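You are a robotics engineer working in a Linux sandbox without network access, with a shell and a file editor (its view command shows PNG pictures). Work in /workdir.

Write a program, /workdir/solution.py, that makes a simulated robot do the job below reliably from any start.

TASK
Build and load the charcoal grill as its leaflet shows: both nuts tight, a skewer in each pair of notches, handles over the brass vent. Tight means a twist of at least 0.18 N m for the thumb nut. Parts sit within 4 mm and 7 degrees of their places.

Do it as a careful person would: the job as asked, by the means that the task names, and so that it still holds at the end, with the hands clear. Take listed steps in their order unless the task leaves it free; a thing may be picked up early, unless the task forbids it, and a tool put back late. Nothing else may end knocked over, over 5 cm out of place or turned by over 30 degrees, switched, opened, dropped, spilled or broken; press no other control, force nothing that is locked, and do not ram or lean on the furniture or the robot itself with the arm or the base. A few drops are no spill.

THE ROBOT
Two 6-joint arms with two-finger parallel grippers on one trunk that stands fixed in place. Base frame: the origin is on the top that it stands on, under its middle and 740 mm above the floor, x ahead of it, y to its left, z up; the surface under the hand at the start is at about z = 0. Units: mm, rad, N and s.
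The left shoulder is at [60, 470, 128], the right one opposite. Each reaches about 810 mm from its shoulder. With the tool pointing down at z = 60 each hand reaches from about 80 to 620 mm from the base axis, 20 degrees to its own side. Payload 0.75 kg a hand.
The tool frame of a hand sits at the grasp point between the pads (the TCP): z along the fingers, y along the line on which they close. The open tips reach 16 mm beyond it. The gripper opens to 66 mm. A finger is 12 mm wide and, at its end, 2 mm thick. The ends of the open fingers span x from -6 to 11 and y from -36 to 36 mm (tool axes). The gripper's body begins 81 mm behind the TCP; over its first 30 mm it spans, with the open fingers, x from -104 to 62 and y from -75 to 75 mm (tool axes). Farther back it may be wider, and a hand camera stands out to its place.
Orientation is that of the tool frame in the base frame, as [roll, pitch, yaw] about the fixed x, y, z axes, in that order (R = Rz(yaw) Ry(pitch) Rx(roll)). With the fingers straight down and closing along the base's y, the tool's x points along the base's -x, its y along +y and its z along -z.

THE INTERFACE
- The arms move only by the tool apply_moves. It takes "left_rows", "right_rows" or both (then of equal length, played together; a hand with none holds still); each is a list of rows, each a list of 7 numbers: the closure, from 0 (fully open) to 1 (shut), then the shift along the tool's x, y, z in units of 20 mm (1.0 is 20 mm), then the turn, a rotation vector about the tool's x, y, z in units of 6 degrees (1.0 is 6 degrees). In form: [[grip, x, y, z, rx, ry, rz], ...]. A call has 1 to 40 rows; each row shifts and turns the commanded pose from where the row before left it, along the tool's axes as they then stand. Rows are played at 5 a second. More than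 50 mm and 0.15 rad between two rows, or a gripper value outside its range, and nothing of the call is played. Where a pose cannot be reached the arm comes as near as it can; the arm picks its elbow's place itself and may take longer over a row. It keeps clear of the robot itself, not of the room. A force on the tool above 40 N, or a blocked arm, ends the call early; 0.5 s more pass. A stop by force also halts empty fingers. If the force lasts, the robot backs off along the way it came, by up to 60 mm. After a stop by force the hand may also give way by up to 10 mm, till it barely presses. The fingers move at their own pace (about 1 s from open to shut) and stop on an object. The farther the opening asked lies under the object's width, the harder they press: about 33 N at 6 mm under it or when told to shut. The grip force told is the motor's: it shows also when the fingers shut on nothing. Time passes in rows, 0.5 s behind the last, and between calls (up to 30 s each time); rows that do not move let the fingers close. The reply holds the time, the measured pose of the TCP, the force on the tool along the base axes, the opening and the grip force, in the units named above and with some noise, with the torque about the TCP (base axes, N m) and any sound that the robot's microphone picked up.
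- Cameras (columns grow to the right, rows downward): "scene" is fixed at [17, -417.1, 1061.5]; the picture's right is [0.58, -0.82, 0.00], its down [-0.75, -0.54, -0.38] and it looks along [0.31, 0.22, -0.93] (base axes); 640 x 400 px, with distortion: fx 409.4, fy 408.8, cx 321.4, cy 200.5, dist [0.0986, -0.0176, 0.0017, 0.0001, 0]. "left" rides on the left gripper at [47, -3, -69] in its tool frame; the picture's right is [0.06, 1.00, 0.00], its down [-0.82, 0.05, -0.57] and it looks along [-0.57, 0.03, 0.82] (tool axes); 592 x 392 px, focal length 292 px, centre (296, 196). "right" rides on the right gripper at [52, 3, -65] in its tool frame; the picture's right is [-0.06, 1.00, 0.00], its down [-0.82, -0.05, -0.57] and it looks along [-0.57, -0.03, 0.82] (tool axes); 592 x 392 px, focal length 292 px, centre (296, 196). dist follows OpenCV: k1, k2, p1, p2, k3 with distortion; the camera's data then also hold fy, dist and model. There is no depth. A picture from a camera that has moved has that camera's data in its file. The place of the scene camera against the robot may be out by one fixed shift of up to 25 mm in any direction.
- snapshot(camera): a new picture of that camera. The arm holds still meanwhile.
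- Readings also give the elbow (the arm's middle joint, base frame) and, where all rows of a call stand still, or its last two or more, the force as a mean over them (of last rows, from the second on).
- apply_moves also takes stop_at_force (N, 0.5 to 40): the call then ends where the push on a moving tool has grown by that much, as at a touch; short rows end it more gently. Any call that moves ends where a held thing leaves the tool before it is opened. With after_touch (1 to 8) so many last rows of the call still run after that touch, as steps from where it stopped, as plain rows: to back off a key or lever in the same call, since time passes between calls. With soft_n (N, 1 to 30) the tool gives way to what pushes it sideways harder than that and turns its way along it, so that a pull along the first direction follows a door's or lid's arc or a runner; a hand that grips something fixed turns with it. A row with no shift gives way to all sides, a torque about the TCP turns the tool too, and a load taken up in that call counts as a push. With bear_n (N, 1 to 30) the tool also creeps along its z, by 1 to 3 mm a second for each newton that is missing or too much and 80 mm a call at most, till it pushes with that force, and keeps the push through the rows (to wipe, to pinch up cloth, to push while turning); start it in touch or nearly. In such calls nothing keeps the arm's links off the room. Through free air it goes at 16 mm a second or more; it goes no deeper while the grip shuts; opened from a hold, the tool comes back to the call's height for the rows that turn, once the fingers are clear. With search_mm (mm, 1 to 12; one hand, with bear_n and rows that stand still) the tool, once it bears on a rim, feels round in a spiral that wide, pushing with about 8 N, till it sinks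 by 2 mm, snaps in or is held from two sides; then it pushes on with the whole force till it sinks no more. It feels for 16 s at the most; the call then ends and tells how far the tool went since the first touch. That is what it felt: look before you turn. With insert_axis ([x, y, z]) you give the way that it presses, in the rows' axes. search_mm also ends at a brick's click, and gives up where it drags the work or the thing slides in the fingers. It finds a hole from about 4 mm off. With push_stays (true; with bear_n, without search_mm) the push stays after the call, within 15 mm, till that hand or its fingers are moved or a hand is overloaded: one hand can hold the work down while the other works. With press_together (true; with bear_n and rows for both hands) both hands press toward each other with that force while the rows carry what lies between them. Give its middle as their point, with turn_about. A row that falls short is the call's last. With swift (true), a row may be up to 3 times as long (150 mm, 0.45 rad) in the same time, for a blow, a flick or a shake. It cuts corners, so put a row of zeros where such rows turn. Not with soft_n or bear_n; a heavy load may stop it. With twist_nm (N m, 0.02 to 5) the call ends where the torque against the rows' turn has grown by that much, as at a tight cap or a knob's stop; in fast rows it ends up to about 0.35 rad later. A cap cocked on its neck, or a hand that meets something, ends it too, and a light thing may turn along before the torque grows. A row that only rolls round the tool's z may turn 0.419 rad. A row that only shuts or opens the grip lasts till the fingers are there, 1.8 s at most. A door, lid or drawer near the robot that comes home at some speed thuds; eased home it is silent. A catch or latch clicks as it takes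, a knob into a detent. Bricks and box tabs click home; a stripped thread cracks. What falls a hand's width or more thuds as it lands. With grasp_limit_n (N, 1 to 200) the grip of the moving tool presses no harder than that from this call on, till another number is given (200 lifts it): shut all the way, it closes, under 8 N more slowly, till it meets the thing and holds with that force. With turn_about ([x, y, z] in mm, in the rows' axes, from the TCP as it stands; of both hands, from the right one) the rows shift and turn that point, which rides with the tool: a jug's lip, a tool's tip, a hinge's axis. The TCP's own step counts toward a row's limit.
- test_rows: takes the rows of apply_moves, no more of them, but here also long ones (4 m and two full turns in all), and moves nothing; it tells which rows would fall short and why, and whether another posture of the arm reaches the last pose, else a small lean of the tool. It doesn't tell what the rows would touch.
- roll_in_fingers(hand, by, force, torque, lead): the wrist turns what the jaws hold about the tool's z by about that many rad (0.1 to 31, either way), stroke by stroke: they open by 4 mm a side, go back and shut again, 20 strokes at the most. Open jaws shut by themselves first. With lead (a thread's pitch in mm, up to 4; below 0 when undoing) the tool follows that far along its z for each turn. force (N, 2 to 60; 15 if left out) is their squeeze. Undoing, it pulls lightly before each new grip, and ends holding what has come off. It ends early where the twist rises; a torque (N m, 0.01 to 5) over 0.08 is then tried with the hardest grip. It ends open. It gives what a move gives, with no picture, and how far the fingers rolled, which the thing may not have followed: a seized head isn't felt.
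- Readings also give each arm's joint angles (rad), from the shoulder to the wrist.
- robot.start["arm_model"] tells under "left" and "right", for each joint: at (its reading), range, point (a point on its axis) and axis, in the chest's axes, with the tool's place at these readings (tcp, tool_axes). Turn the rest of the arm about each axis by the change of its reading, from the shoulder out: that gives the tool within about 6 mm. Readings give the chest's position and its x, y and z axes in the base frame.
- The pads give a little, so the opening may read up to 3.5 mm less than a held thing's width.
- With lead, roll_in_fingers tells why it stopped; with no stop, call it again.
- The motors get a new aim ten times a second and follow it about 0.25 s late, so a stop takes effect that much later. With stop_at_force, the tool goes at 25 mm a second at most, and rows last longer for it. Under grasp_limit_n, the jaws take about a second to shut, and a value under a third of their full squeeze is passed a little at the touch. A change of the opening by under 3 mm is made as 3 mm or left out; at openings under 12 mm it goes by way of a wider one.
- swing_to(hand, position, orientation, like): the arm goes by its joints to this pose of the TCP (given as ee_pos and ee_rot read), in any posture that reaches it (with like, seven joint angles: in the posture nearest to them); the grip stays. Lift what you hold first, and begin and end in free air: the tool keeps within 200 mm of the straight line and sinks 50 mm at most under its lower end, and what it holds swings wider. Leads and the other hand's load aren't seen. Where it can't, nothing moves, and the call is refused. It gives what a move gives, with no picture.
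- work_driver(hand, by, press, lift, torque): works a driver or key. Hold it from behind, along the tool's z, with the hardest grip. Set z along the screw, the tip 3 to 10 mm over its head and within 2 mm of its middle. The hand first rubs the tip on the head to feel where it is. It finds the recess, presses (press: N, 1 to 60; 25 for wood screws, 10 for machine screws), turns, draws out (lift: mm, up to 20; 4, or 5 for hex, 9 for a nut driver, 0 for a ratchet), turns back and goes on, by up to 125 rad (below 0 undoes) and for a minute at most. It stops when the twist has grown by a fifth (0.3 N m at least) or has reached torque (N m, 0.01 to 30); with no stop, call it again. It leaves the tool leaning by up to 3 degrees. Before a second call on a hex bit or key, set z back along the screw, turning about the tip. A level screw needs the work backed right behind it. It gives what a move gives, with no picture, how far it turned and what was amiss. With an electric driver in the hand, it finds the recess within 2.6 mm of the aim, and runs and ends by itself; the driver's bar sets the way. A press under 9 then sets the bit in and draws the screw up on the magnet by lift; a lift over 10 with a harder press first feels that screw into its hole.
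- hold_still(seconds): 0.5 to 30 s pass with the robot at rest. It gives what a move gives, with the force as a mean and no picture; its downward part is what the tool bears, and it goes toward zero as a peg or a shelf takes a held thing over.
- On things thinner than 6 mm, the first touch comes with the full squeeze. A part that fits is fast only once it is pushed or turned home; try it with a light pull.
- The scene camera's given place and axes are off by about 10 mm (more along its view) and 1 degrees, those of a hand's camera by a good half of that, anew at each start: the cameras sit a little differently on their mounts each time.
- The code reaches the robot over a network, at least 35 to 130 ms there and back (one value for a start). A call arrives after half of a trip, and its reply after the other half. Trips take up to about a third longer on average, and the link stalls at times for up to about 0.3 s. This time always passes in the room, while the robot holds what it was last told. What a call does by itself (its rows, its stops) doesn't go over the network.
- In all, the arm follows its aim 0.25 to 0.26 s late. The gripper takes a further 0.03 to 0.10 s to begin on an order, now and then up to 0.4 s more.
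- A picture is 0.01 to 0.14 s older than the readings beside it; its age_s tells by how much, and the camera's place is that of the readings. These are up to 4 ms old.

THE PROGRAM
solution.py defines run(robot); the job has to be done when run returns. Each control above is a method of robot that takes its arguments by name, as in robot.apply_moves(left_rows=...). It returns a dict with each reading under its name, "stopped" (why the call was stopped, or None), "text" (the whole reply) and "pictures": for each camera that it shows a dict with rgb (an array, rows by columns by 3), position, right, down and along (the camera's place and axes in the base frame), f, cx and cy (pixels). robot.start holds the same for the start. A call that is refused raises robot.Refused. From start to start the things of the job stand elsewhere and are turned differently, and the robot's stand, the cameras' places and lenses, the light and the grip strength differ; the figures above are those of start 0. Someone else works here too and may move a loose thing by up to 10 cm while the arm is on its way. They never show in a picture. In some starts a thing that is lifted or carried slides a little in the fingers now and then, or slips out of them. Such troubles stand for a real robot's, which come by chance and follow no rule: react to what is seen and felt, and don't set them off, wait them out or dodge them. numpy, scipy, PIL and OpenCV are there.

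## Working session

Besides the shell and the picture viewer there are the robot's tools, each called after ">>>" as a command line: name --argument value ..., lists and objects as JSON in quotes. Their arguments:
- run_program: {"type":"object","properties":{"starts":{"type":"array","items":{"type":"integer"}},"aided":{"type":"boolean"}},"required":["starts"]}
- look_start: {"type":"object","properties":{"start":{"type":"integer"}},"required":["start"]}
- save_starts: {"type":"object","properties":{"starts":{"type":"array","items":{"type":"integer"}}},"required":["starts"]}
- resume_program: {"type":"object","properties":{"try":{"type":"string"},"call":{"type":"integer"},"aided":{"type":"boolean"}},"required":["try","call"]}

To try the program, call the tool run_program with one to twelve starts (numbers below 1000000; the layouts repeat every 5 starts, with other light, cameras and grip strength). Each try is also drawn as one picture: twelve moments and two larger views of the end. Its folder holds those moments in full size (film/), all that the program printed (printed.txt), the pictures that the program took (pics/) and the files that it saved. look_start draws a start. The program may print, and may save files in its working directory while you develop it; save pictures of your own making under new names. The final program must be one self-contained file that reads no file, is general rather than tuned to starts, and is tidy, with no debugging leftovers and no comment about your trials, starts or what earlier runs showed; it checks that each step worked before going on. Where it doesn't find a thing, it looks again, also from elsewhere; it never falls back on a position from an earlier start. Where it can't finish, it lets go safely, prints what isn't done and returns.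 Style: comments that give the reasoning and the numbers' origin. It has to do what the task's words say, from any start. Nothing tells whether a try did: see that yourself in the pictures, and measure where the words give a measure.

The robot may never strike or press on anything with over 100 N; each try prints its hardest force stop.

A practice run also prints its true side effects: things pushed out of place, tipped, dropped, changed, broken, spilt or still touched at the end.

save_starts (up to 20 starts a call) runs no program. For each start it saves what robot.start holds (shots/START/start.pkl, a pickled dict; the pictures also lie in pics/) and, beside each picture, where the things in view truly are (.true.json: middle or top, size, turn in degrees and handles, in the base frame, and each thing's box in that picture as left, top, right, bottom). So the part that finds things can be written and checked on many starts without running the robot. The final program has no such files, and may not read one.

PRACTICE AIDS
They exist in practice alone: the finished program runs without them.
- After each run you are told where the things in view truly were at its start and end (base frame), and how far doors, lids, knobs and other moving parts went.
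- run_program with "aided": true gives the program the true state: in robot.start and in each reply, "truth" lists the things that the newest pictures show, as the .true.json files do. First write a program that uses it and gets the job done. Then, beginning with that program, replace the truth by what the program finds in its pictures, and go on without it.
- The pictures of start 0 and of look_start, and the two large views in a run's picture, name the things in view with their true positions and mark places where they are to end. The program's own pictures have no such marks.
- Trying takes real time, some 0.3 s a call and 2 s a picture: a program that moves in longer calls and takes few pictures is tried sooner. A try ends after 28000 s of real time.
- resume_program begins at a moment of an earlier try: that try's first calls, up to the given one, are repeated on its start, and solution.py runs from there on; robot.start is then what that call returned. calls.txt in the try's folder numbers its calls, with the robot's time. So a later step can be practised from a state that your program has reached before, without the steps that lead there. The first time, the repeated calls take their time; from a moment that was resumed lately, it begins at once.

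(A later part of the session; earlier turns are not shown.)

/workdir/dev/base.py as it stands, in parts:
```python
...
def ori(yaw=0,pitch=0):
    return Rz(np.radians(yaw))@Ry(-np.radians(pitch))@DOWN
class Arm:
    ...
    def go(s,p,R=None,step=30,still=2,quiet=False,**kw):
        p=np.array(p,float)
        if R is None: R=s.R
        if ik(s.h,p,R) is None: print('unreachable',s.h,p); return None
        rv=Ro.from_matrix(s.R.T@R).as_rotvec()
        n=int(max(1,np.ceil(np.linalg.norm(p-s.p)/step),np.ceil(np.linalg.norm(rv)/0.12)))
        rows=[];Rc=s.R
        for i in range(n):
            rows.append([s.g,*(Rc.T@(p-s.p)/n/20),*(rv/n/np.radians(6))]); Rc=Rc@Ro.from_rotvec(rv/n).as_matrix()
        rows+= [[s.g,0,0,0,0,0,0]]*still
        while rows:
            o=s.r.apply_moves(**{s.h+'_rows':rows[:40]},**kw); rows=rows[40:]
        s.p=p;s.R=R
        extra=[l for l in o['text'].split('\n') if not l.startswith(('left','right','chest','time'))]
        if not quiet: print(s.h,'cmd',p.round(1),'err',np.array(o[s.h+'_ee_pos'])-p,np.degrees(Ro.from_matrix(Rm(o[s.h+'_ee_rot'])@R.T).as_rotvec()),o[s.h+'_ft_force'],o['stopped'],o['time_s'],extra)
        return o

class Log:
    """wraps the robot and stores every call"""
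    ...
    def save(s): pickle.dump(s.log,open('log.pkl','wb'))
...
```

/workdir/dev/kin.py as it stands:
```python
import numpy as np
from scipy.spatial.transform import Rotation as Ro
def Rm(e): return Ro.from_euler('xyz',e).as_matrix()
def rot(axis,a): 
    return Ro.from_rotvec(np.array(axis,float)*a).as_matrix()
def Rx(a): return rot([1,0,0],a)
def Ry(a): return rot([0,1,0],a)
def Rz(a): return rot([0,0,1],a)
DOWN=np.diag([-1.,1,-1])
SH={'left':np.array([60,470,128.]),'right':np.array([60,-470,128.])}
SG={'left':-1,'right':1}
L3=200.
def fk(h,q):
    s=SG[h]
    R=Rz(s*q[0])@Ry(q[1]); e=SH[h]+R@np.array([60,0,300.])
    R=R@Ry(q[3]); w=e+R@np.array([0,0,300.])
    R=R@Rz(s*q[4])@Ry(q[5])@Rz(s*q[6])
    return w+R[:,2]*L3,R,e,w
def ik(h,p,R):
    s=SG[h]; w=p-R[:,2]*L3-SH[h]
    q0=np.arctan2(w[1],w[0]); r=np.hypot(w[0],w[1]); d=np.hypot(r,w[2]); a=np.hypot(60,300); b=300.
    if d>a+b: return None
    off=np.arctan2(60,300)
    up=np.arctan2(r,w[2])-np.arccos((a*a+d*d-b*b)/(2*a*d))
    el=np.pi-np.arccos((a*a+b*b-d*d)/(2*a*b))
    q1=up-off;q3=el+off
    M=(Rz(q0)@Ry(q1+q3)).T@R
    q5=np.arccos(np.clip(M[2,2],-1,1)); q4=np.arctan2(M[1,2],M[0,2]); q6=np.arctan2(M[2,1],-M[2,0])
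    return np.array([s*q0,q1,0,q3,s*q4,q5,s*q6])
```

View /workdir/v/a.png

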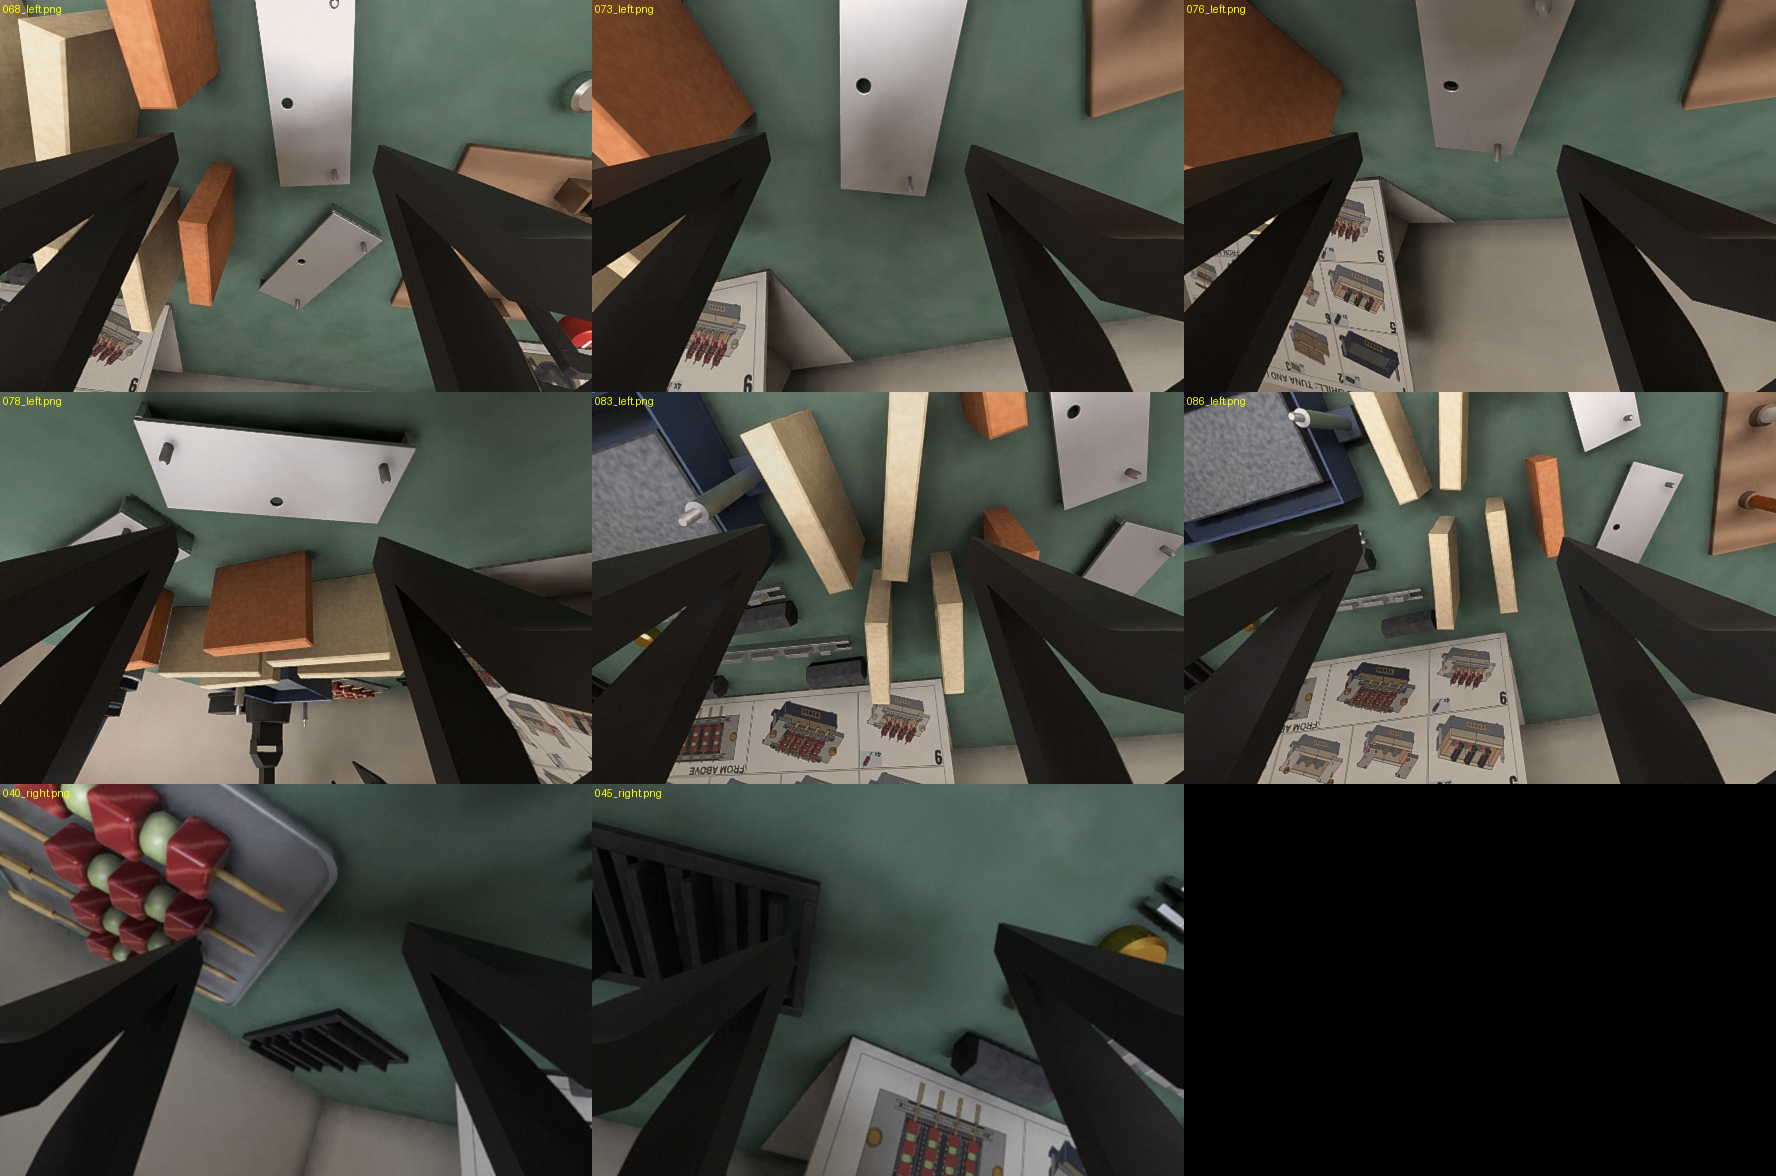

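```bash
cd /workdir && cat >> dev/base.py <<'E'

def safe(h,p,R):
    q=ik(h,p,R)
    if q is None: return False
    w=p-R[:,2]*200
    if np.linalg.norm(w-SH[h])>592 or abs(q[4])>2.5 or abs(q[6])>2.9 or q[5]>2.1 or q[5]<0.3: return False
    if h=='right':
        if (300*np.sin(-q[1])+10)*np.sin(q[0])+50*abs(np.cos(q[0]))>72 or w[1]<-510: return False
    return True
def safepath(A,p,R):
    rv=Ro.from_matrix(A.R.T@R).as_rotvec(); q0=None
    for t in np.linspace(0.0,1,21)[1:]:
        pp=A.p+(p-A.p)*t;RR=A.R@Ro.from_rotvec(rv*t).as_matrix()
        if not safe(A.h,pp,RR): return False
        q=ik(A.h,pp,RR)
        if q0 is not None and np.abs(q-q0).max()>1: return False
        q0=q
    return True
E
python3 - <<'E'
import re
s=open('/workdir/dev/base.py').read()
s=s.replace("        s.p=p;s.R=R\n","        s.p=p;s.R=R\n        if o['stopped']: s.p=np.array(o[s.h+'_ee_pos']);s.R=Rm(o[s.h+'_ee_rot']);print('STOP',o['stopped'])\n        o['cmd']=(s.h,s.p.copy(),s.R.copy())\n")
open('/workdir/dev/base.py','w').write(s)
E
cat > solution.py <<'E'
import sys; sys.path.insert(0,'/workdir/dev')
from base import *
def run(robot):
    robot=Log(robot)
    L=Arm(robot,'left');Rr=Arm(robot,'right')
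    rng=np.random.default_rng(int(robot.start['pictures']['scene']['position'][2]))
    def tour(A,n,lo,hi,targets,yaws):
        k=0
        while k<n:
            p=rng.uniform(lo,hi); yaw=rng.uniform(*yaws)
            t=np.radians(rng.uniform(-1,1,2)*(20 if k%2 else 4))
            R=Rx(t[0])@Ry(t[1])@ori(yaw,0)
            if not safepath(A,p,R): continue
            cam=p+R@np.array([47,0,-69]);T=np.array(targets[rng.integers(len(targets))],float)
            d=R.T@(T-cam); d/=np.linalg.norm(d)
            if d@np.array([-0.35,0,0.94])<0.93: continue
            A.go(p,R,quiet=True); robot.snapshot(camera=A.h); k+=1
    L.go([300,250,280],ori())
    tour(Rr,40,[200,-330,160],[430,20,290],[[248,-140,40]],(-100,170))
    # small steps, to see the friction
    Rr.go([300,-200,220],ori(30,0));Rr.go([260,-140,180],ori(30,0))
    for ax in range(3):
        for d in [0,0,1,1,1,1,1,1,2,2,2,4,-1,-1,-1,-1,-1,-1,-2,-2,-2,-4]:
            p=Rr.p.copy();p[ax]+=d;Rr.go(p,quiet=True,still=1)
    for g in [0.25,0.5,0.75,1,0]:
        Rr.g=g;Rr.go(Rr.p,still=5,quiet=True);robot.snapshot(camera='right')
    Rr.go([330,-380,250],ori())
    tour(L,40,[170,-60,160],[430,250,290],[[248,-120,40],[300,60,40],[350,100,40]],(-170,100))
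    for g in [0.25,0.5,0.75,1,0]:
        L.g=g;L.go(L.p,still=5,quiet=True);robot.snapshot(camera='left')
    robot.save()
E
```

```text
(no output)
```

>>> run_program --starts '[5,10,15]'

```text
start 5: the program ran to its end; ended at 408 s after 250 calls; force stops 0; side effects: none; picture: runs/006_start5/film.png
truly, at the start (base frame, mm): grill case middle [248.0, -140.0, 53.0], turned -90.0 degrees; long firebrick middle [273.0, 31.0, 39.0], turned 4.0 degrees; long firebrick middle [275.0, 89.0, 39.0], turned -18.0 degrees; long firebrick middle [412.0, 37.0, 39.0], turned -14.0 degrees; long firebrick middle [407.0, 101.0, 39.0], turned -6.0 degrees; short firebrick middle [211.0, 144.0, 39.0], turned 6.0 degrees; short firebrick middle [367.0, 154.0, 39.0], turned -2.0 degrees; fire grate middle [491.0, -469.0, 9.0], turned -76.0 degrees; charcoal log middle [483.0, -41.0, 13.0], turned 0.0 degrees; charcoal log middle [383.0, -89.0, 13.0], turned -1.0 degrees; charcoal log middle [482.0, -241.0, 13.0], turned 0.0 degrees; brick clamp middle [262.0, 220.0, 14.0], turned -80.0 degrees; brick clamp middle [425.0, 244.0, 14.0], turned -118.0 degrees; skewer rest middle [339.0, -194.0, 10.0], turned -91.0 degrees; skewer rest middle [437.0, -115.0, 10.0], turned -94.0 degrees; tuna skewer middle [254.0, -392.0, 15.0], turned -65.0 degrees
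truly, at the end (base frame, mm): grill case middle [248.0, -140.0, 53.0], turned -90.0 degrees; long firebrick middle [273.0, 31.0, 39.0], turned 4.0 degrees; long firebrick middle [275.0, 89.0, 39.0], turned -18.0 degrees; long firebrick middle [412.0, 37.0, 39.0], turned -14.0 degrees; long firebrick middle [407.0, 101.0, 39.0], turned -6.0 degrees; short firebrick middle [211.0, 144.0, 39.0], turned 6.0 degrees; short firebrick middle [367.0, 154.0, 39.0], turned -2.0 degrees; fire grate middle [491.0, -469.0, 9.0], turned -76.0 degrees; charcoal log middle [483.0, -41.0, 13.0], turned 0.0 degrees; charcoal log middle [383.0, -89.0, 13.0], turned -1.0 degrees; charcoal log middle [482.0, -241.0, 13.0], turned 0.0 degrees; brick clamp middle [262.0, 220.0, 14.0], turned -80.0 degrees; brick clamp middle [425.0, 244.0, 14.0], turned -118.0 degrees; skewer rest middle [339.0, -194.0, 10.0], turned -91.0 degrees; skewer rest middle [437.0, -115.0, 10.0], turned -94.0 degrees; tuna skewer middle [254.0, -392.0, 15.0], turned -65.0 degrees
left cmd [300. 250. 280.] err [ 0.8 -0.9 -1.2] [-0.38  0.11  0.09] [4.4, -4.1, 2.0] None 2.6 []
right cmd [ 300. -200.  220.] err [ 1.4  0.5 -3.7] [-0.16  1.03  0.28] [4.6, 4.8, 2.0] None 166.4 []
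right cmd [ 260. -140.  180.] err [ 0.3 -1.6  4.1] [0.58 0.21 0.29] [-0.2, -0.1, 3.1] None 168.1 []
right cmd [ 330. -380.  250.] err [ 0.9  0.  -5.1] [0.09 1.49 0.32] [-0.1, 0.3, -3.7] None 252.1 []

start 10: the program ran to its end; ended at 390 s after 250 calls; force stops 0; side effects: none; picture: runs/006_start10/film.png
truly, at the start (base frame, mm): grill case middle [248.0, -140.0, 53.0], turned -90.0 degrees; long firebrick middle [273.0, 31.0, 39.0], turned 4.0 degrees; long firebrick middle [275.0, 89.0, 39.0], turned -18.0 degrees; long firebrick middle [412.0, 37.0, 39.0], turned -14.0 degrees; long firebrick middle [407.0, 101.0, 39.0], turned -6.0 degrees; short firebrick middle [211.0, 144.0, 39.0], turned 6.0 degrees; short firebrick middle [367.0, 154.0, 39.0], turned -2.0 degrees; fire grate middle [491.0, -469.0, 9.0], turned -76.0 degrees; charcoal log middle [483.0, -41.0, 13.0], turned 0.0 degrees; charcoal log middle [383.0, -89.0, 13.0], turned -1.0 degrees; charcoal log middle [482.0, -241.0, 13.0], turned 0.0 degrees; brick clamp middle [262.0, 220.0, 14.0], turned -80.0 degrees; brick clamp middle [425.0, 244.0, 14.0], turned -118.0 degrees; skewer rest middle [339.0, -194.0, 10.0], turned -91.0 degrees; skewer rest middle [437.0, -115.0, 10.0], turned -94.0 degrees; tuna skewer middle [254.0, -392.0, 15.0], turned -65.0 degrees
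truly, at the end (base frame, mm): grill case middle [248.0, -140.0, 53.0], turned -90.0 degrees; long firebrick middle [273.0, 31.0, 39.0], turned 4.0 degrees; long firebrick middle [275.0, 89.0, 39.0], turned -18.0 degrees; long firebrick middle [412.0, 37.0, 39.0], turned -14.0 degrees; long firebrick middle [407.0, 101.0, 39.0], turned -6.0 degrees; short firebrick middle [211.0, 144.0, 39.0], turned 6.0 degrees; short firebrick middle [367.0, 154.0, 39.0], turned -2.0 degrees; fire grate middle [491.0, -469.0, 9.0], turned -76.0 degrees; charcoal log middle [483.0, -41.0, 13.0], turned 0.0 degrees; charcoal log middle [383.0, -89.0, 13.0], turned -1.0 degrees; charcoal log middle [482.0, -241.0, 13.0], turned 0.0 degrees; brick clamp middle [262.0, 220.0, 14.0], turned -80.0 degrees; brick clamp middle [425.0, 244.0, 14.0], turned -118.0 degrees; skewer rest middle [339.0, -194.0, 10.0], turned -91.0 degrees; skewer rest middle [437.0, -115.0, 10.0], turned -94.0 degrees; tuna skewer middle [254.0, -392.0, 15.0], turned -65.0 degrees
left cmd [300. 250. 280.] err [ 1.8 -0.6 -1.4] [-0.26 -0.11  0.09] [5.1, -4.4, 3.0] None 2.6 []
right cmd [ 300. -200.  220.] err [ 1.6  1.4 -3.7] [-0.54  0.29 -0.11] [4.9, 4.9, 1.9] None 154.5 []
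right cmd [ 260. -140.  180.] err [-0.1  0.4  3.2] [ 0.27 -0.51  0.29] [0.4, -1.0, 2.5] None 156.1 []
right cmd [ 330. -380.  250.] err [ 0.9  1.2 -4. ] [-0.04  0.92  0.49] [0.1, 0.7, -3.2] None 238.5 []

start 15: the program ran to its end; ended at 400 s after 250 calls; force stops 0; side effects: none; picture: runs/006_start15/film.png
truly, at the start (base frame, mm): grill case middle [248.0, -140.0, 53.0], turned -90.0 degrees; long firebrick middle [273.0, 31.0, 39.0], turned 4.0 degrees; long firebrick middle [275.0, 89.0, 39.0], turned -18.0 degrees; long firebrick middle [412.0, 37.0, 39.0], turned -14.0 degrees; long firebrick middle [407.0, 101.0, 39.0], turned -6.0 degrees; short firebrick middle [211.0, 144.0, 39.0], turned 6.0 degrees; short firebrick middle [367.0, 154.0, 39.0], turned -2.0 degrees; fire grate middle [491.0, -469.0, 9.0], turned -76.0 degrees; charcoal log middle [483.0, -41.0, 13.0], turned 0.0 degrees; charcoal log middle [383.0, -89.0, 13.0], turned -1.0 degrees; charcoal log middle [482.0, -241.0, 13.0], turned 0.0 degrees; brick clamp middle [262.0, 220.0, 14.0], turned -80.0 degrees; brick clamp middle [425.0, 244.0, 14.0], turned -118.0 degrees; skewer rest middle [339.0, -194.0, 10.0], turned -91.0 degrees; skewer rest middle [437.0, -115.0, 10.0], turned -94.0 degrees; tuna skewer middle [254.0, -392.0, 15.0], turned -65.0 degrees
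truly, at the end (base frame, mm): grill case middle [248.0, -140.0, 53.0], turned -90.0 degrees; long firebrick middle [273.0, 31.0, 39.0], turned 4.0 degrees; long firebrick middle [275.0, 89.0, 39.0], turned -18.0 degrees; long firebrick middle [412.0, 37.0, 39.0], turned -14.0 degrees; long firebrick middle [407.0, 101.0, 39.0], turned -6.0 degrees; short firebrick middle [211.0, 144.0, 39.0], turned 6.0 degrees; short firebrick middle [367.0, 154.0, 39.0], turned -2.0 degrees; fire grate middle [491.0, -469.0, 9.0], turned -76.0 degrees; charcoal log middle [483.0, -41.0, 13.0], turned 0.0 degrees; charcoal log middle [383.0, -89.0, 13.0], turned -1.0 degrees; charcoal log middle [482.0, -241.0, 13.0], turned 0.0 degrees; brick clamp middle [262.0, 220.0, 14.0], turned -80.0 degrees; brick clamp middle [425.0, 244.0, 14.0], turned -118.0 degrees; skewer rest middle [339.0, -194.0, 10.0], turned -91.0 degrees; skewer rest middle [437.0, -115.0, 10.0], turned -94.0 degrees; tuna skewer middle [254.0, -392.0, 15.0], turned -65.0 degrees
left cmd [300. 250. 280.] err [ 1.3 -1.8 -1.5] [-0.32 -0.23  0.21] [4.8, -5.0, 2.9] None 2.4 []
right cmd [ 300. -200.  220.] err [ 1.5  1.2 -3.7] [-0.54  0.29  0.  ] [5.1, 5.2, 3.0] None 159.6 []
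right cmd [ 260. -140.  180.] err [0.7 0.2 1.9] [ 0.11 -0.6   0.11] [-0.7, -1.1, 0.6] None 161.2 []
right cmd [ 330. -380.  250.] err [-0.9  0.8 -5.5] [0.09 0.29 0.09] [1.0, 0.3, -3.7] None 242.7 []
```

```bash
cd /workdir && python3 - <<'E'
import sys; sys.path.insert(0,'dev')
from base import *
import matplotlib
E
python3 - <<'E'
import sys; sys.path.insert(0,'/workdir/dev')
from base import *
np.set_printoptions(precision=1,suppress=True,linewidth=200)
log=pickle.load(open('/workdir/runs/006_start5/log.pkl','rb'))
mv=[o for n,kw,o in log if n=='apply_moves' and 'cmd' in o and o['cmd'][0]=='right']
J=[0,1,3,4,5,6]
prev=None
for k,o in enumerate(mv[:110]):
    h,p,R=o['cmd'];qc=ik(h,p,R);qm=ik(h,np.array(o[h+'_ee_pos']),Rm(o[h+'_ee_rot']))
    if prev is not None and (k<16 or 40<k<64 or k>85): print(k,np.sign(qc-prev)[J].astype(int),((qm-qc)*1000)[J],np.array(o[h+'_ee_pos'])-p, np.array(o[h+'_ee_pos']) if k>40 else '')
    prev=qc
E
```

```text
1 [ 1 -1  1 -1 -1 -1] [ -0.3  24.2 -10.7  -2.8  10.8   3.9] [ 1.   1.4 -6.9] 
2 [-1  1 -1  1  1 -1] [  0.2 -11.7  18.7  -2.7  -9.7  -3.4] [-0.9 -1.5  0.2] 
3 [ 1 -1  1  1 -1  1] [ -2.2  21.9 -10.7  -9.7   4.5  -3.6] [ 3.6  0.4 -5.9] 
4 [ 1 -1 -1 -1 -1 -1] [ 2.3 27.7 -9.1 -5.5 13.   2.7] [ 0.6  0.9 -9.6] 
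5 [ 1 -1 -1  1  1  1] [ 0.5 24.9 -9.9 -4.6  4.5 -1.6] [ 2.7  3.2 -7.1] 
6 [-1 -1  1 -1 -1 -1] [-4.9 -1.  -1.4  4.1  6.6  2.3] [-0.5 -1.4  0.9] 
7 [ 1 -1  1 -1 -1  1] [ 1.1 10.3  5.2 -0.4 -1.1 -1.6] [ 0.2  0.8 -5. ] 
8 [ 1 -1  1  1 -1 -1] [-4.3  9.6 -5.4 -2.6  2.   2.5] [ 2.3  0.4 -1.3] 
9 [-1  1 -1  1  1  1] [ 1.3 -7.3  5.1 -3.6 -2.5 -4.3] [-1.  -0.9  0.7] 
10 [ 1 -1 -1 -1 -1 -1] [  2.2  14.6 -10.6  -2.7   7.8   6.1] [ 0.9  2.  -1.7] 
11 [-1 -1  1  1 -1  1] [ 0.2 -8.7 -3.3  1.7  8.1 -6.5] [-1.7 -0.3  4. ] 
12 [ 1  1 -1 -1  1 -1] [-2.  -1.8  0.9 -0.   0.7  2. ] [ 0.5 -0.8  0.5] 
13 [-1 -1  1  1  1 -1] [  0.9  14.  -12.7  -7.    2.3  -3.1] [ 3.4  1.5 -1.1] 
14 [ 1  1 -1 -1 -1  1] [-1.3 -0.  -0.7 -1.6  5.3 -2.9] [ 0.4 -1.2  0.2] 
15 [-1 -1  1  1 -1  1] [ 2.5 12.5 -4.1 -4.8  6.5 -2. ] [ 0.   0.1 -3.7] 
41 [ 1  1  1  0 -1  1] [ -7.2 -10.2  -0.6   8.5   4.  -13.3] [ 0.3 -1.6  4.1] [ 260.3 -141.6  184.1]
42 [0 0 0 0 0 0] [ -7.2 -10.2  -0.6   8.5   4.  -13.3] [ 0.3 -1.6  4.1] [ 260.3 -141.6  184.1]
43 [0 0 0 0 0 0] [ -7.2 -10.2  -0.6   8.5   4.  -13.3] [ 0.3 -1.6  4.1] [ 260.3 -141.6  184.1]
44 [-1  1 -1  0  1 -1] [ -4.3  -7.7   1.6   8.1   2.9 -11.3] [-0.7 -1.2  2.5] [ 260.3 -141.2  182.5]
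45 [-1  1 -1  0  1 -1] [ -3.7  -8.    3.3   9.1   3.3 -10.9] [-1.3 -1.4  2.1] [ 260.7 -141.4  182.1]
46 [-1  1 -1  0  1 -1] [-1.5 -9.7  5.6  9.1  2.8 -8.7] [-2.3 -1.4  2.1] [ 260.7 -141.4  182.1]
47 [-1  1 -1  0  1 -1] [-1.7 -8.2  6.7  8.2  2.9 -7.8] [-2.2 -1.7  1.2] [ 261.8 -141.7  181.2]
48 [-1  1 -1  0  1 -1] [-1.3 -8.5  9.7 10.1  1.4 -7.6] [-2.9 -1.8  0.4] [ 262.1 -141.8  180.4]
49 [-1  1 -1  0  1 -1] [-0.3 -7.4  8.4  8.2  0.4 -6.4] [-2.6 -1.3  0.4] [ 263.4 -141.3  180.4]
50 [-1  1 -1  0  1 -1] [-0.4 -8.2  9.1  8.2  0.5 -6.4] [-2.7 -1.5  0.5] [ 265.3 -141.5  180.5]
51 [-1  1 -1  0  1 -1] [-1.2 -7.9 12.   9.1 -0.9 -9.4] [-2.8 -1.9 -0.5] [ 267.2 -141.9  179.5]
52 [-1  1 -1  0  1 -1] [ 1.4 -8.5 12.6  8.2 -2.6 -4.7] [-3.4 -1.3 -0.4] [ 268.6 -141.3  179.6]
53 [-1  1 -1  0  1 -1] [-1.5 -9.9 13.7  8.2 -2.3 -6.5] [-2.7 -2.2 -0.2] [ 273.3 -142.2  179.8]
54 [ 1 -1  1  0 -1  1] [-3.6 -8.  11.3  8.2 -1.7 -8.6] [-1.7 -2.2 -0.2] [ 273.3 -142.2  179.8]
55 [ 1 -1  1  0 -1  1] [ -5.6  -6.    8.6   8.2  -1.1 -10.6] [-0.7 -2.1 -0.2] [ 273.3 -142.1  179.8]
56 [ 1 -1  1  0 -1  1] [ -7.7  -4.2   6.2   8.2  -0.5 -12.8] [ 0.3 -2.1 -0.2] [ 273.3 -142.1  179.8]
57 [ 1 -1  1  0 -1  1] [ -7.   -2.1   3.4   8.2   0.2 -12. ] [ 0.4 -1.4 -0.2] [ 272.4 -141.4  179.8]
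58 [ 1 -1  1  0 -1  1] [ -5.8  -0.3   1.4   8.2   0.4 -10.8] [ 0.3 -0.7 -0.3] [ 271.3 -140.7  179.7]
59 [ 1 -1  1  0 -1  1] [ -4.7   0.7  -0.2   8.2   1.  -10.7] [ 0.1 -0.2 -0.2] [ 270.1 -140.2  179.8]
60 [ 1 -1  1  0 -1  1] [ -7.8   3.4   1.3   9.2   0.8 -14. ] [ 0.9 -0.9 -1.7] [ 268.9 -140.9  178.3]
61 [ 1 -1  1  0 -1  1] [ -7.4   7.8   2.6   8.8   3.1 -13.6] [ 0.5 -1.3 -3.8] [ 266.5 -141.3  176.2]
62 [ 1 -1  1  0 -1  1] [ -5.6  11.1  -1.    8.9   3.3 -11.8] [ 0.4 -0.1 -4. ] [ 264.4 -140.1  176. ]
63 [ 1 -1  1  0 -1  1] [ -7.2  11.9  -0.2   8.7   5.3 -12.4] [ 0.7 -0.9 -4.5] [ 260.7 -140.9  175.5]
86 [0 0 0 0 0 0] [-2.6 15.1 -3.1  7.6  3.3 -8.6] [ 0.   1.  -4.9] [ 260.  -139.   175.1]
87 [0 0 0 0 0 0] [-2.6 15.1 -3.1  7.6  3.3 -8.6] [ 0.   1.  -4.9] [ 260.  -139.   175.1]
88 [ 0 -1 -1  0  1 -1] [-2.3 15.2 -1.2  7.6  1.3 -8.4] [-0.1  1.  -5.5] [ 259.9 -139.   175.5]
89 [ 0 -1 -1  0  1  0] [-3.7 13.9  0.1  9.1 -0.7 -9.9] [ 0.1  0.9 -5.4] [ 260.1 -139.1  176.6]
90 [ 0 -1 -1  0  1 -1] [-3.6 13.   4.   9.1 -3.6 -9.8] [-0.1  0.6 -6.2] [ 259.9 -139.4  176.8]
91 [ 0 -1 -1  0  1  1] [-2.1 12.9  8.1  7.7 -3.6 -8.1] [-0.9 -0.1 -7.4] [ 259.1 -140.1  176.6]
92 [ 0 -1 -1  0  1  0] [-2.1 13.4 11.   7.7 -6.9 -8.1] [-0.9 -0.1 -8.4] [ 259.1 -140.1  176.6]
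93 [ 0 -1 -1  0  1  0] [-3.1 14.  12.5  9.6 -5.5 -9.4] [-1.2 -0.6 -9.1] [ 258.8 -140.6  176.9]
94 [ 0 -1 -1  0  1  0] [-1.6 14.6 13.1  7.8 -5.8 -7.6] [-1.4 -0.5 -9.5] [ 258.6 -140.5  178.5]
95 [ 0 -1 -1  0  1  0] [-3.2 15.3 11.1  9.6 -5.4 -9.4] [-0.9 -0.2 -9.2] [ 259.1 -140.2  180.8]
96 [ 0 -1 -1  0  1  0] [-2.7 15.5 12.3  8.8 -4.1 -8.7] [-1.2 -0.6 -9.6] [ 258.8 -140.6  182.4]
97 [ 0 -1 -1  0  1  0] [-2.2 15.3 10.5  8.7 -2.1 -8.1] [-1.3 -0.4 -9. ] [ 258.7 -140.4  187. ]
98 [ 0  1  1  0 -1  0] [-2.2 15.   7.5  8.7  1.2 -8.1] [-1.3 -0.4 -8. ] [ 258.7 -140.4  187. ]
99 [ 0  1  1  0 -1  0] [-2.2 14.7  4.6  8.7  4.4 -8.1] [-1.3 -0.4 -7. ] [ 258.7 -140.4  187. ]
100 [ 0  1  1  0 -1  0] [-2.2 14.4  1.6  8.7  7.7 -8.1] [-1.3 -0.4 -6. ] [ 258.7 -140.4  187. ]
101 [ 0  1  1  0 -1  0] [-2.1 13.  -0.   8.6  6.2 -8. ] [-1.   0.1 -5. ] [ 259.  -139.9  187. ]
102 [ 0  1  1  0 -1 -1] [-2.5 11.1  0.8  9.4  4.6 -8.5] [-1.   0.1 -4.5] [ 259.  -139.9  186.5]
103 [ 0  1  1  0 -1  1] [-2.2 10.4 -1.4  9.1  6.5 -8.2] [-1.   0.2 -3.6] [ 259.  -139.8  186.4]
104 [ 0  1  1  0 -1  0] [ -4.3  11.9  -6.3   9.    7.8 -10.2] [ 0.2  0.6 -2.7] [ 260.2 -139.4  185.3]
105 [ 0  1  1  0 -1  0] [-3.8  9.4 -4.4  8.1  6.6 -9.7] [ 0.   0.3 -2.3] [ 260.  -139.7  183.7]
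106 [ 0  1  1  0 -1  0] [ -4.7   8.2  -4.6   8.9   5.2 -10.8] [ 0.3  0.4 -1.8] [ 260.3 -139.6  182.2]
107 [ 0  1  1  0 -1  1] [ -4.3   6.9  -4.9   8.9   6.9 -10.5] [ 0.   0.2 -1.2] [ 260.  -139.8  178.8]
108 [0 0 0 0 0 0] [-4.6  7.6 -5.8  6.3  8.5 -8.4] [ 0.5 -0.2 -1.2] [ 260.5 -140.2  178.8]
109 [0 0 0 0 0 0] [-4.6  7.6 -5.8  6.3  8.5 -8.4] [ 0.5 -0.2 -1.2] [ 260.5 -140.2  178.8]Traceback (most recent call last):
  File "<stdin>", line 3, in <module>
ModuleNotFoundError: No module named 'matplotlib'
```

```bash
cd /workdir && cat > dev/geo.py <<'E'
import numpy as np, cv2
from scipy.spatial import ConvexHull
from scipy.spatial.transform import Rotation as Ro
def pose(p=(0,0,0),R=None):
    T=np.eye(4);T[:3,3]=p
    if R is not None:T[:3,:3]=R
    return T
def inv(T):
    return pose(-T[:3,:3].T@T[:3,3],T[:3,:3].T)
def tf(T,P): return np.asarray(P,float)@T[:3,:3].T+T[:3,3]
def rv2m(v): return cv2.Rodrigues(np.asarray(v,float))[0]
def m2rv(R): return Ro.from_matrix(R).as_rotvec()
def flat(x,y,yaw,z=0): return pose((x,y,z),rv2m([0,0,yaw]))
def step(d): return pose(d[:3],rv2m(d[3:]))
def unstep(T): return np.r_[T[:3,3],m2rv(T[:3,:3])]
def box(x0,x1,y0,y1,z0,z1): return np.array([[x,y,z] for x in(x0,x1) for y in(y0,y1) for z in(z0,z1)],float)
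def cyl(x,y,r,z0,z1,n=16,r1=None):
    a=np.arange(n)*2*np.pi/n
    return np.array([[x+rr*np.cos(t),y+rr*np.sin(t),z] for rr,z in((r,z0),(r if r1 is None else r1,z1)) for t in a])
class Shape:
    def __init__(s,solids,spacing=3.,rings=(),mute=()):
        s.solids=[np.asarray(v,float) for v in solids]; s.planes=[];s.spheres=[]
        S=[]
        for k,V in enumerate(s.solids):
            H=ConvexHull(V); E=H.equations
            s.planes.append(np.unique(E.round(5),axis=0))
            c=(V.min(0)+V.max(0))/2; s.spheres.append((c,np.linalg.norm(V-c,axis=1).max()))
            if k in mute: continue
            for a in range(len(E)):
                for j,b in enumerate(H.neighbors[a]):
                    cs=E[a,:3]@E[b,:3]
                    if b<a or cs>0.9999: continue
                    p,q=V[np.delete(H.simplices[a],j)]; l=np.linalg.norm(q-p); n=max(1,int(round(l/spacing)))
                    for t in (np.arange(n)+.5)/n: S.append([*(p+(q-p)*t),*((q-p)/l),*E[a,:3],*E[b,:3],cs>0.8,k,len(S) if t<1/n else S[-1][14]])
        S=np.array(S,float); keep=np.ones(len(S),bool)
        for k,E in enumerate(s.planes):
            ins=lambda P:((P@E[:,:3].T+E[:,3])<0.02).all(1)
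            # an edge is false where another solid hides it or continues one of its faces flush
            other=S[:,13]!=k
            a=ins(S[:,:3]+.3*S[:,6:9]-.1*S[:,9:12]); b=ins(S[:,:3]+.3*S[:,9:12]-.1*S[:,6:9])
            keep&=~(other&(a|b))
        S=S[keep]
        for (x,y,z,r) in rings:
            n=12
            for t in np.arange(n)*2*np.pi/n: S=np.vstack([S,[x+r*np.cos(t),y+r*np.sin(t),z,-np.sin(t),np.cos(t),0,0,0,1,0,0,1,0,-1,1e5+len(S)]])
        s.P,s.T,s.Na,s.Nb,s.smooth,s.solid,s.edge=S[:,:3],S[:,3:6],S[:,6:9],S[:,9:12],S[:,12]>0,S[:,13].astype(int),S[:,14].astype(int)
    def hides(s,eye,P,margin=0.,slack=0.6):
        """points P (own frame) whose line of sight from eye passes through the shape"""
        D=P-eye; L=np.linalg.norm(D,axis=1); D=D/L[:,None]; out=np.zeros(len(P),bool)
        for E,(c,r) in zip(s.planes,s.spheres):
            t=D@(c-eye); i=np.nonzero(~out&((c-eye)@(c-eye)-t*t<(r+margin)**2)&(t-r<L))[0]
            if not len(i): continue
            den=D[i]@E[:,:3].T; num=-(E[:,:3]@eye+E[:,3]-margin)
            den=np.where(np.abs(den)<1e-9,1e-9,den); tt=num/den
            tin=np.where(den<0,tt,0).max(1); tout=np.where(den>0,tt,1e9).min(1)
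            out[i]=(tin<tout-0.1)&(tin<L[i]-slack-3*max(margin,0))
        return out
class View:
    def __init__(s,pic,mask=None):
        s.rgb=pic['rgb'];s.f=pic['f'];s.c=np.array([pic['cx']-.5,pic['cy']-.5])
        U,_,Vt=np.linalg.svd(np.c_[pic['right'],pic['down'],pic['along']])
        s.read=pose(pic['position'],U@Vt); s.T=s.read.copy()
        s.img=cv2.GaussianBlur(np.sqrt(s.rgb.astype(np.float32)+6)*16,(0,0),.7)
        s.mask=np.zeros(s.rgb.shape[:2],bool) if mask is None else mask
    def px(s,Pc): return Pc[...,:2]/Pc[...,2:]*s.f+s.c
    def project(s,P): return s.px(tf(inv(s.T),P))
    def ray(s,u,v): return s.T[:3,:3]@np.array([(u-s.c[0])/s.f,(v-s.c[1])/s.f,1])
    def at(s,u,v,z):
        r=s.ray(u,v); return s.T[:3,3]+r*(z-s.T[2,3])/r[2]
    def free(s,uv,border=3):
        h,w=s.mask.shape
        ok=(uv[:,0]>border)&(uv[:,0]<w-1-border)&(uv[:,1]>border)&(uv[:,1]<h-1-border)
        ok[ok]=~s.mask[uv[ok,1].round().astype(int),uv[ok,0].round().astype(int)]
        return ok
    def visible(s,shape,T,others=()):
        eye=tf(inv(T),s.T[:3,3]); D=shape.P-eye; D/=np.linalg.norm(D,axis=1)[:,None]
        a=(D*shape.Na).sum(1)<0;b=(D*shape.Nb).sum(1)<0
        Pc=tf(inv(s.T)@T,shape.P)
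        i=np.nonzero(np.where(shape.smooth,a!=b,a|b)&(Pc[:,2]>30)&(np.abs((D*shape.T).sum(1))<.97))[0]
        i=i[s.free(s.px(Pc[i]))]
        i=i[~shape.hides(eye,shape.P[i],-.05)]
        for sh,To in others:
            if len(i): i=i[~sh.hides(tf(inv(To),s.T[:3,3]),tf(inv(To)@T,shape.P[i]),.3)]
        return i
    def normals(s,shape,T,i):
        M=inv(s.T)@T; Pc=tf(M,shape.P[i]); uv=s.px(Pc); t=s.px(Pc+shape.T[i]@M[:3,:3].T*.2)-uv
        t/=np.linalg.norm(t,axis=1)[:,None]+1e-9
        return Pc,uv,np.c_[-t[:,1],t[:,0]]
    def profiles(s,uv,n,r):
        """edge strength across each point, in steps of half a pixel"""
        o=np.arange(-2*r-1,2*r+2)*.5; t=np.c_[n[:,1],-n[:,0]]; A=0
        for k in(-1.5,0,1.5):
            X=(uv[:,None]+o[None,:,None]*n[:,None]+k*t[:,None]).astype(np.float32)
            A=A+cv2.remap(s.img,X[...,0],X[...,1],cv2.INTER_LINEAR,borderMode=cv2.BORDER_REPLICATE)/3
        G=np.linalg.norm(A[:,2:]-A[:,:-2],axis=2)/np.sqrt(3)
        X=(uv[:,None]+o[None,1:-1,None]*n[:,None])
        return G*s.free(X.reshape(-1,2),1).reshape(G.shape)
    def jac(s,Pc,n):
        """normal shift in px per camera-frame shift of the point"""
        g=np.c_[n,-(n*Pc[:,:2]).sum(1)/Pc[:,2]]*(s.f/Pc[:,2])[:,None]
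        return g
def peaks(G,r,k=3,floor=2.5):
    m=(G[:,1:-1]>=G[:,:-2])&(G[:,1:-1]>G[:,2:])&(G[:,1:-1]>floor)&(G[:,:-2]>0)&(G[:,2:]>0)
    den=G[:,:-2]-2*G[:,1:-1]+G[:,2:]
    off=(np.arange(1,G.shape[1]-1)+.5*(G[:,:-2]-G[:,2:])/np.minimum(den,-1e-6))*.5-r
    return np.where(m,off,99.),np.where(m,G[:,1:-1],0)
def draw(view,bodies,scale=2,gain=1.3):
    im=cv2.resize(np.clip(view.rgb*float(gain),0,255).astype(np.uint8),None,fx=scale,fy=scale,interpolation=cv2.INTER_CUBIC)
    for k,(sh,T) in enumerate(bodies):
        i=view.visible(sh,T,[b for j,b in enumerate(bodies) if j!=k])
        for u in (view.project(tf(T,sh.P[i]))+.5)*scale-.5: cv2.circle(im,(int(u[0]*16),int(u[1]*16)),12,(255,0,255),-1,cv2.LINE_AA,4)
    return im
def save(im,f='/workdir/v/a.png'): cv2.imwrite(f,np.ascontiguousarray(im[...,::-1]))
def tile(ims,c=2):
    h=max(i.shape[0] for i in ims);w=max(i.shape[1] for i in ims)
    W=np.zeros((h*((len(ims)+c-1)//c),w*c,3),np.uint8)
    for k,i in enumerate(ims): W[k//c*h:k//c*h+i.shape[0],k%c*w:k%c*w+i.shape[1]]=i
    return W
E
cat > dev/data.py <<'E'
import sys; sys.path.insert(0,'/workdir/dev')
from geo import *
from kin import Rm,fk,ik,SH
import pickle
np.set_printoptions(precision=2,suppress=True,linewidth=200)
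def load(run):
    log=pickle.load(open(f'/workdir/runs/{run}/log.pkl','rb')); out=[];last=None
    for i,(n,kw,o) in enumerate(log):
        if 'left_ee_pos' in o: last=o
        if n=='snapshot' and kw['camera']!='scene':
            h=kw['camera']; v=View(o['pictures'][h]); v.h=h;v.i=i;v.q=np.array(last[h+'_joint angles']);v.tool=pose(last[h+'_ee_pos'],Rm(last[h+'_ee_rot']));v.open=last[h+'_opening'];v.o=last
            out.append(v)
    return out
def openmask(vs):
    A=np.percentile(np.array([v.rgb.max(2) for v in vs]),80,axis=0)
    m=(cv2.GaussianBlur(A,(0,0),1)<np.median(A[:100])*0.55).astype(np.uint8)
    m[:100]=0
    return cv2.dilate(cv2.morphologyEx(m,cv2.MORPH_CLOSE,np.ones((9,9))),np.ones((7,7)))>0
E
python3 - <<'E'
import sys; sys.path.insert(0,'/workdir/dev')
from data import *
vs=load('006_start5')
R=[v for v in vs if v.h=='right'];L=[v for v in vs if v.h=='left']
ims=[v.rgb for v in R[-5:]]
m=openmask(R[:40]);ims.append(np.where(m[...,None],255,R[0].rgb).astype(np.uint8))
print([v.open for v in R[-5:]])
save(tile(ims,3))
v=load('005_start5')[0]
for z in (55,60,65,70): print(z,[v.at(*uv,z) for uv in[(142,32),(438,27),(411,190)]])
for z in (20,25,30,35): print(z,[v.at(*uv,z) for uv in[(188,66),(394,62),(387,158),(202,162)]])
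print(v.at(107,132,107),v.at(476,123,107))
E
```

```text
[50.0, 33.0, 16.9, 0.0, 65.4]
55 [array([ 194.17, -251.84,   55.  ]), array([203.69, -33.61,  55.  ]), array([334.91, -38.42,  55.  ])]
60 [array([ 194.62, -249.51,   60.  ]), array([203.95, -35.7 ,  60.  ]), array([332.51, -40.41,  60.  ])]
65 [array([ 195.07, -247.17,   65.  ]), array([204.21, -37.79,  65.  ]), array([330.11, -42.4 ,  65.  ])]
70 [array([ 195.52, -244.84,   70.  ]), array([204.46, -39.88,  70.  ]), array([327.71, -44.39,  70.  ])]
20 [array([ 219.35, -234.83,   20.  ]), array([226.57, -53.28,  20.  ]), array([314.71, -52.54,  20.  ]), array([ 308.69, -240.03,   20.  ])]
25 [array([ 219.29, -233.09,   25.  ]), array([226.39, -54.76,  25.  ]), array([312.96, -54.04,  25.  ]), array([ 307.06, -238.2 ,   25.  ])]
30 [array([ 219.24, -231.35,   30.  ]), array([226.21, -56.24,  30.  ]), array([311.22, -55.53,  30.  ]), array([ 305.42, -236.37,   30.  ])]
35 [array([ 219.19, -229.61,   35.  ]), array([226.03, -57.72,  35.  ]), array([309.47, -57.02,  35.  ]), array([ 303.78, -234.53,   35.  ])]
[ 255.59 -268.17  107.  ] [263.32 -22.02 107.  ]
```

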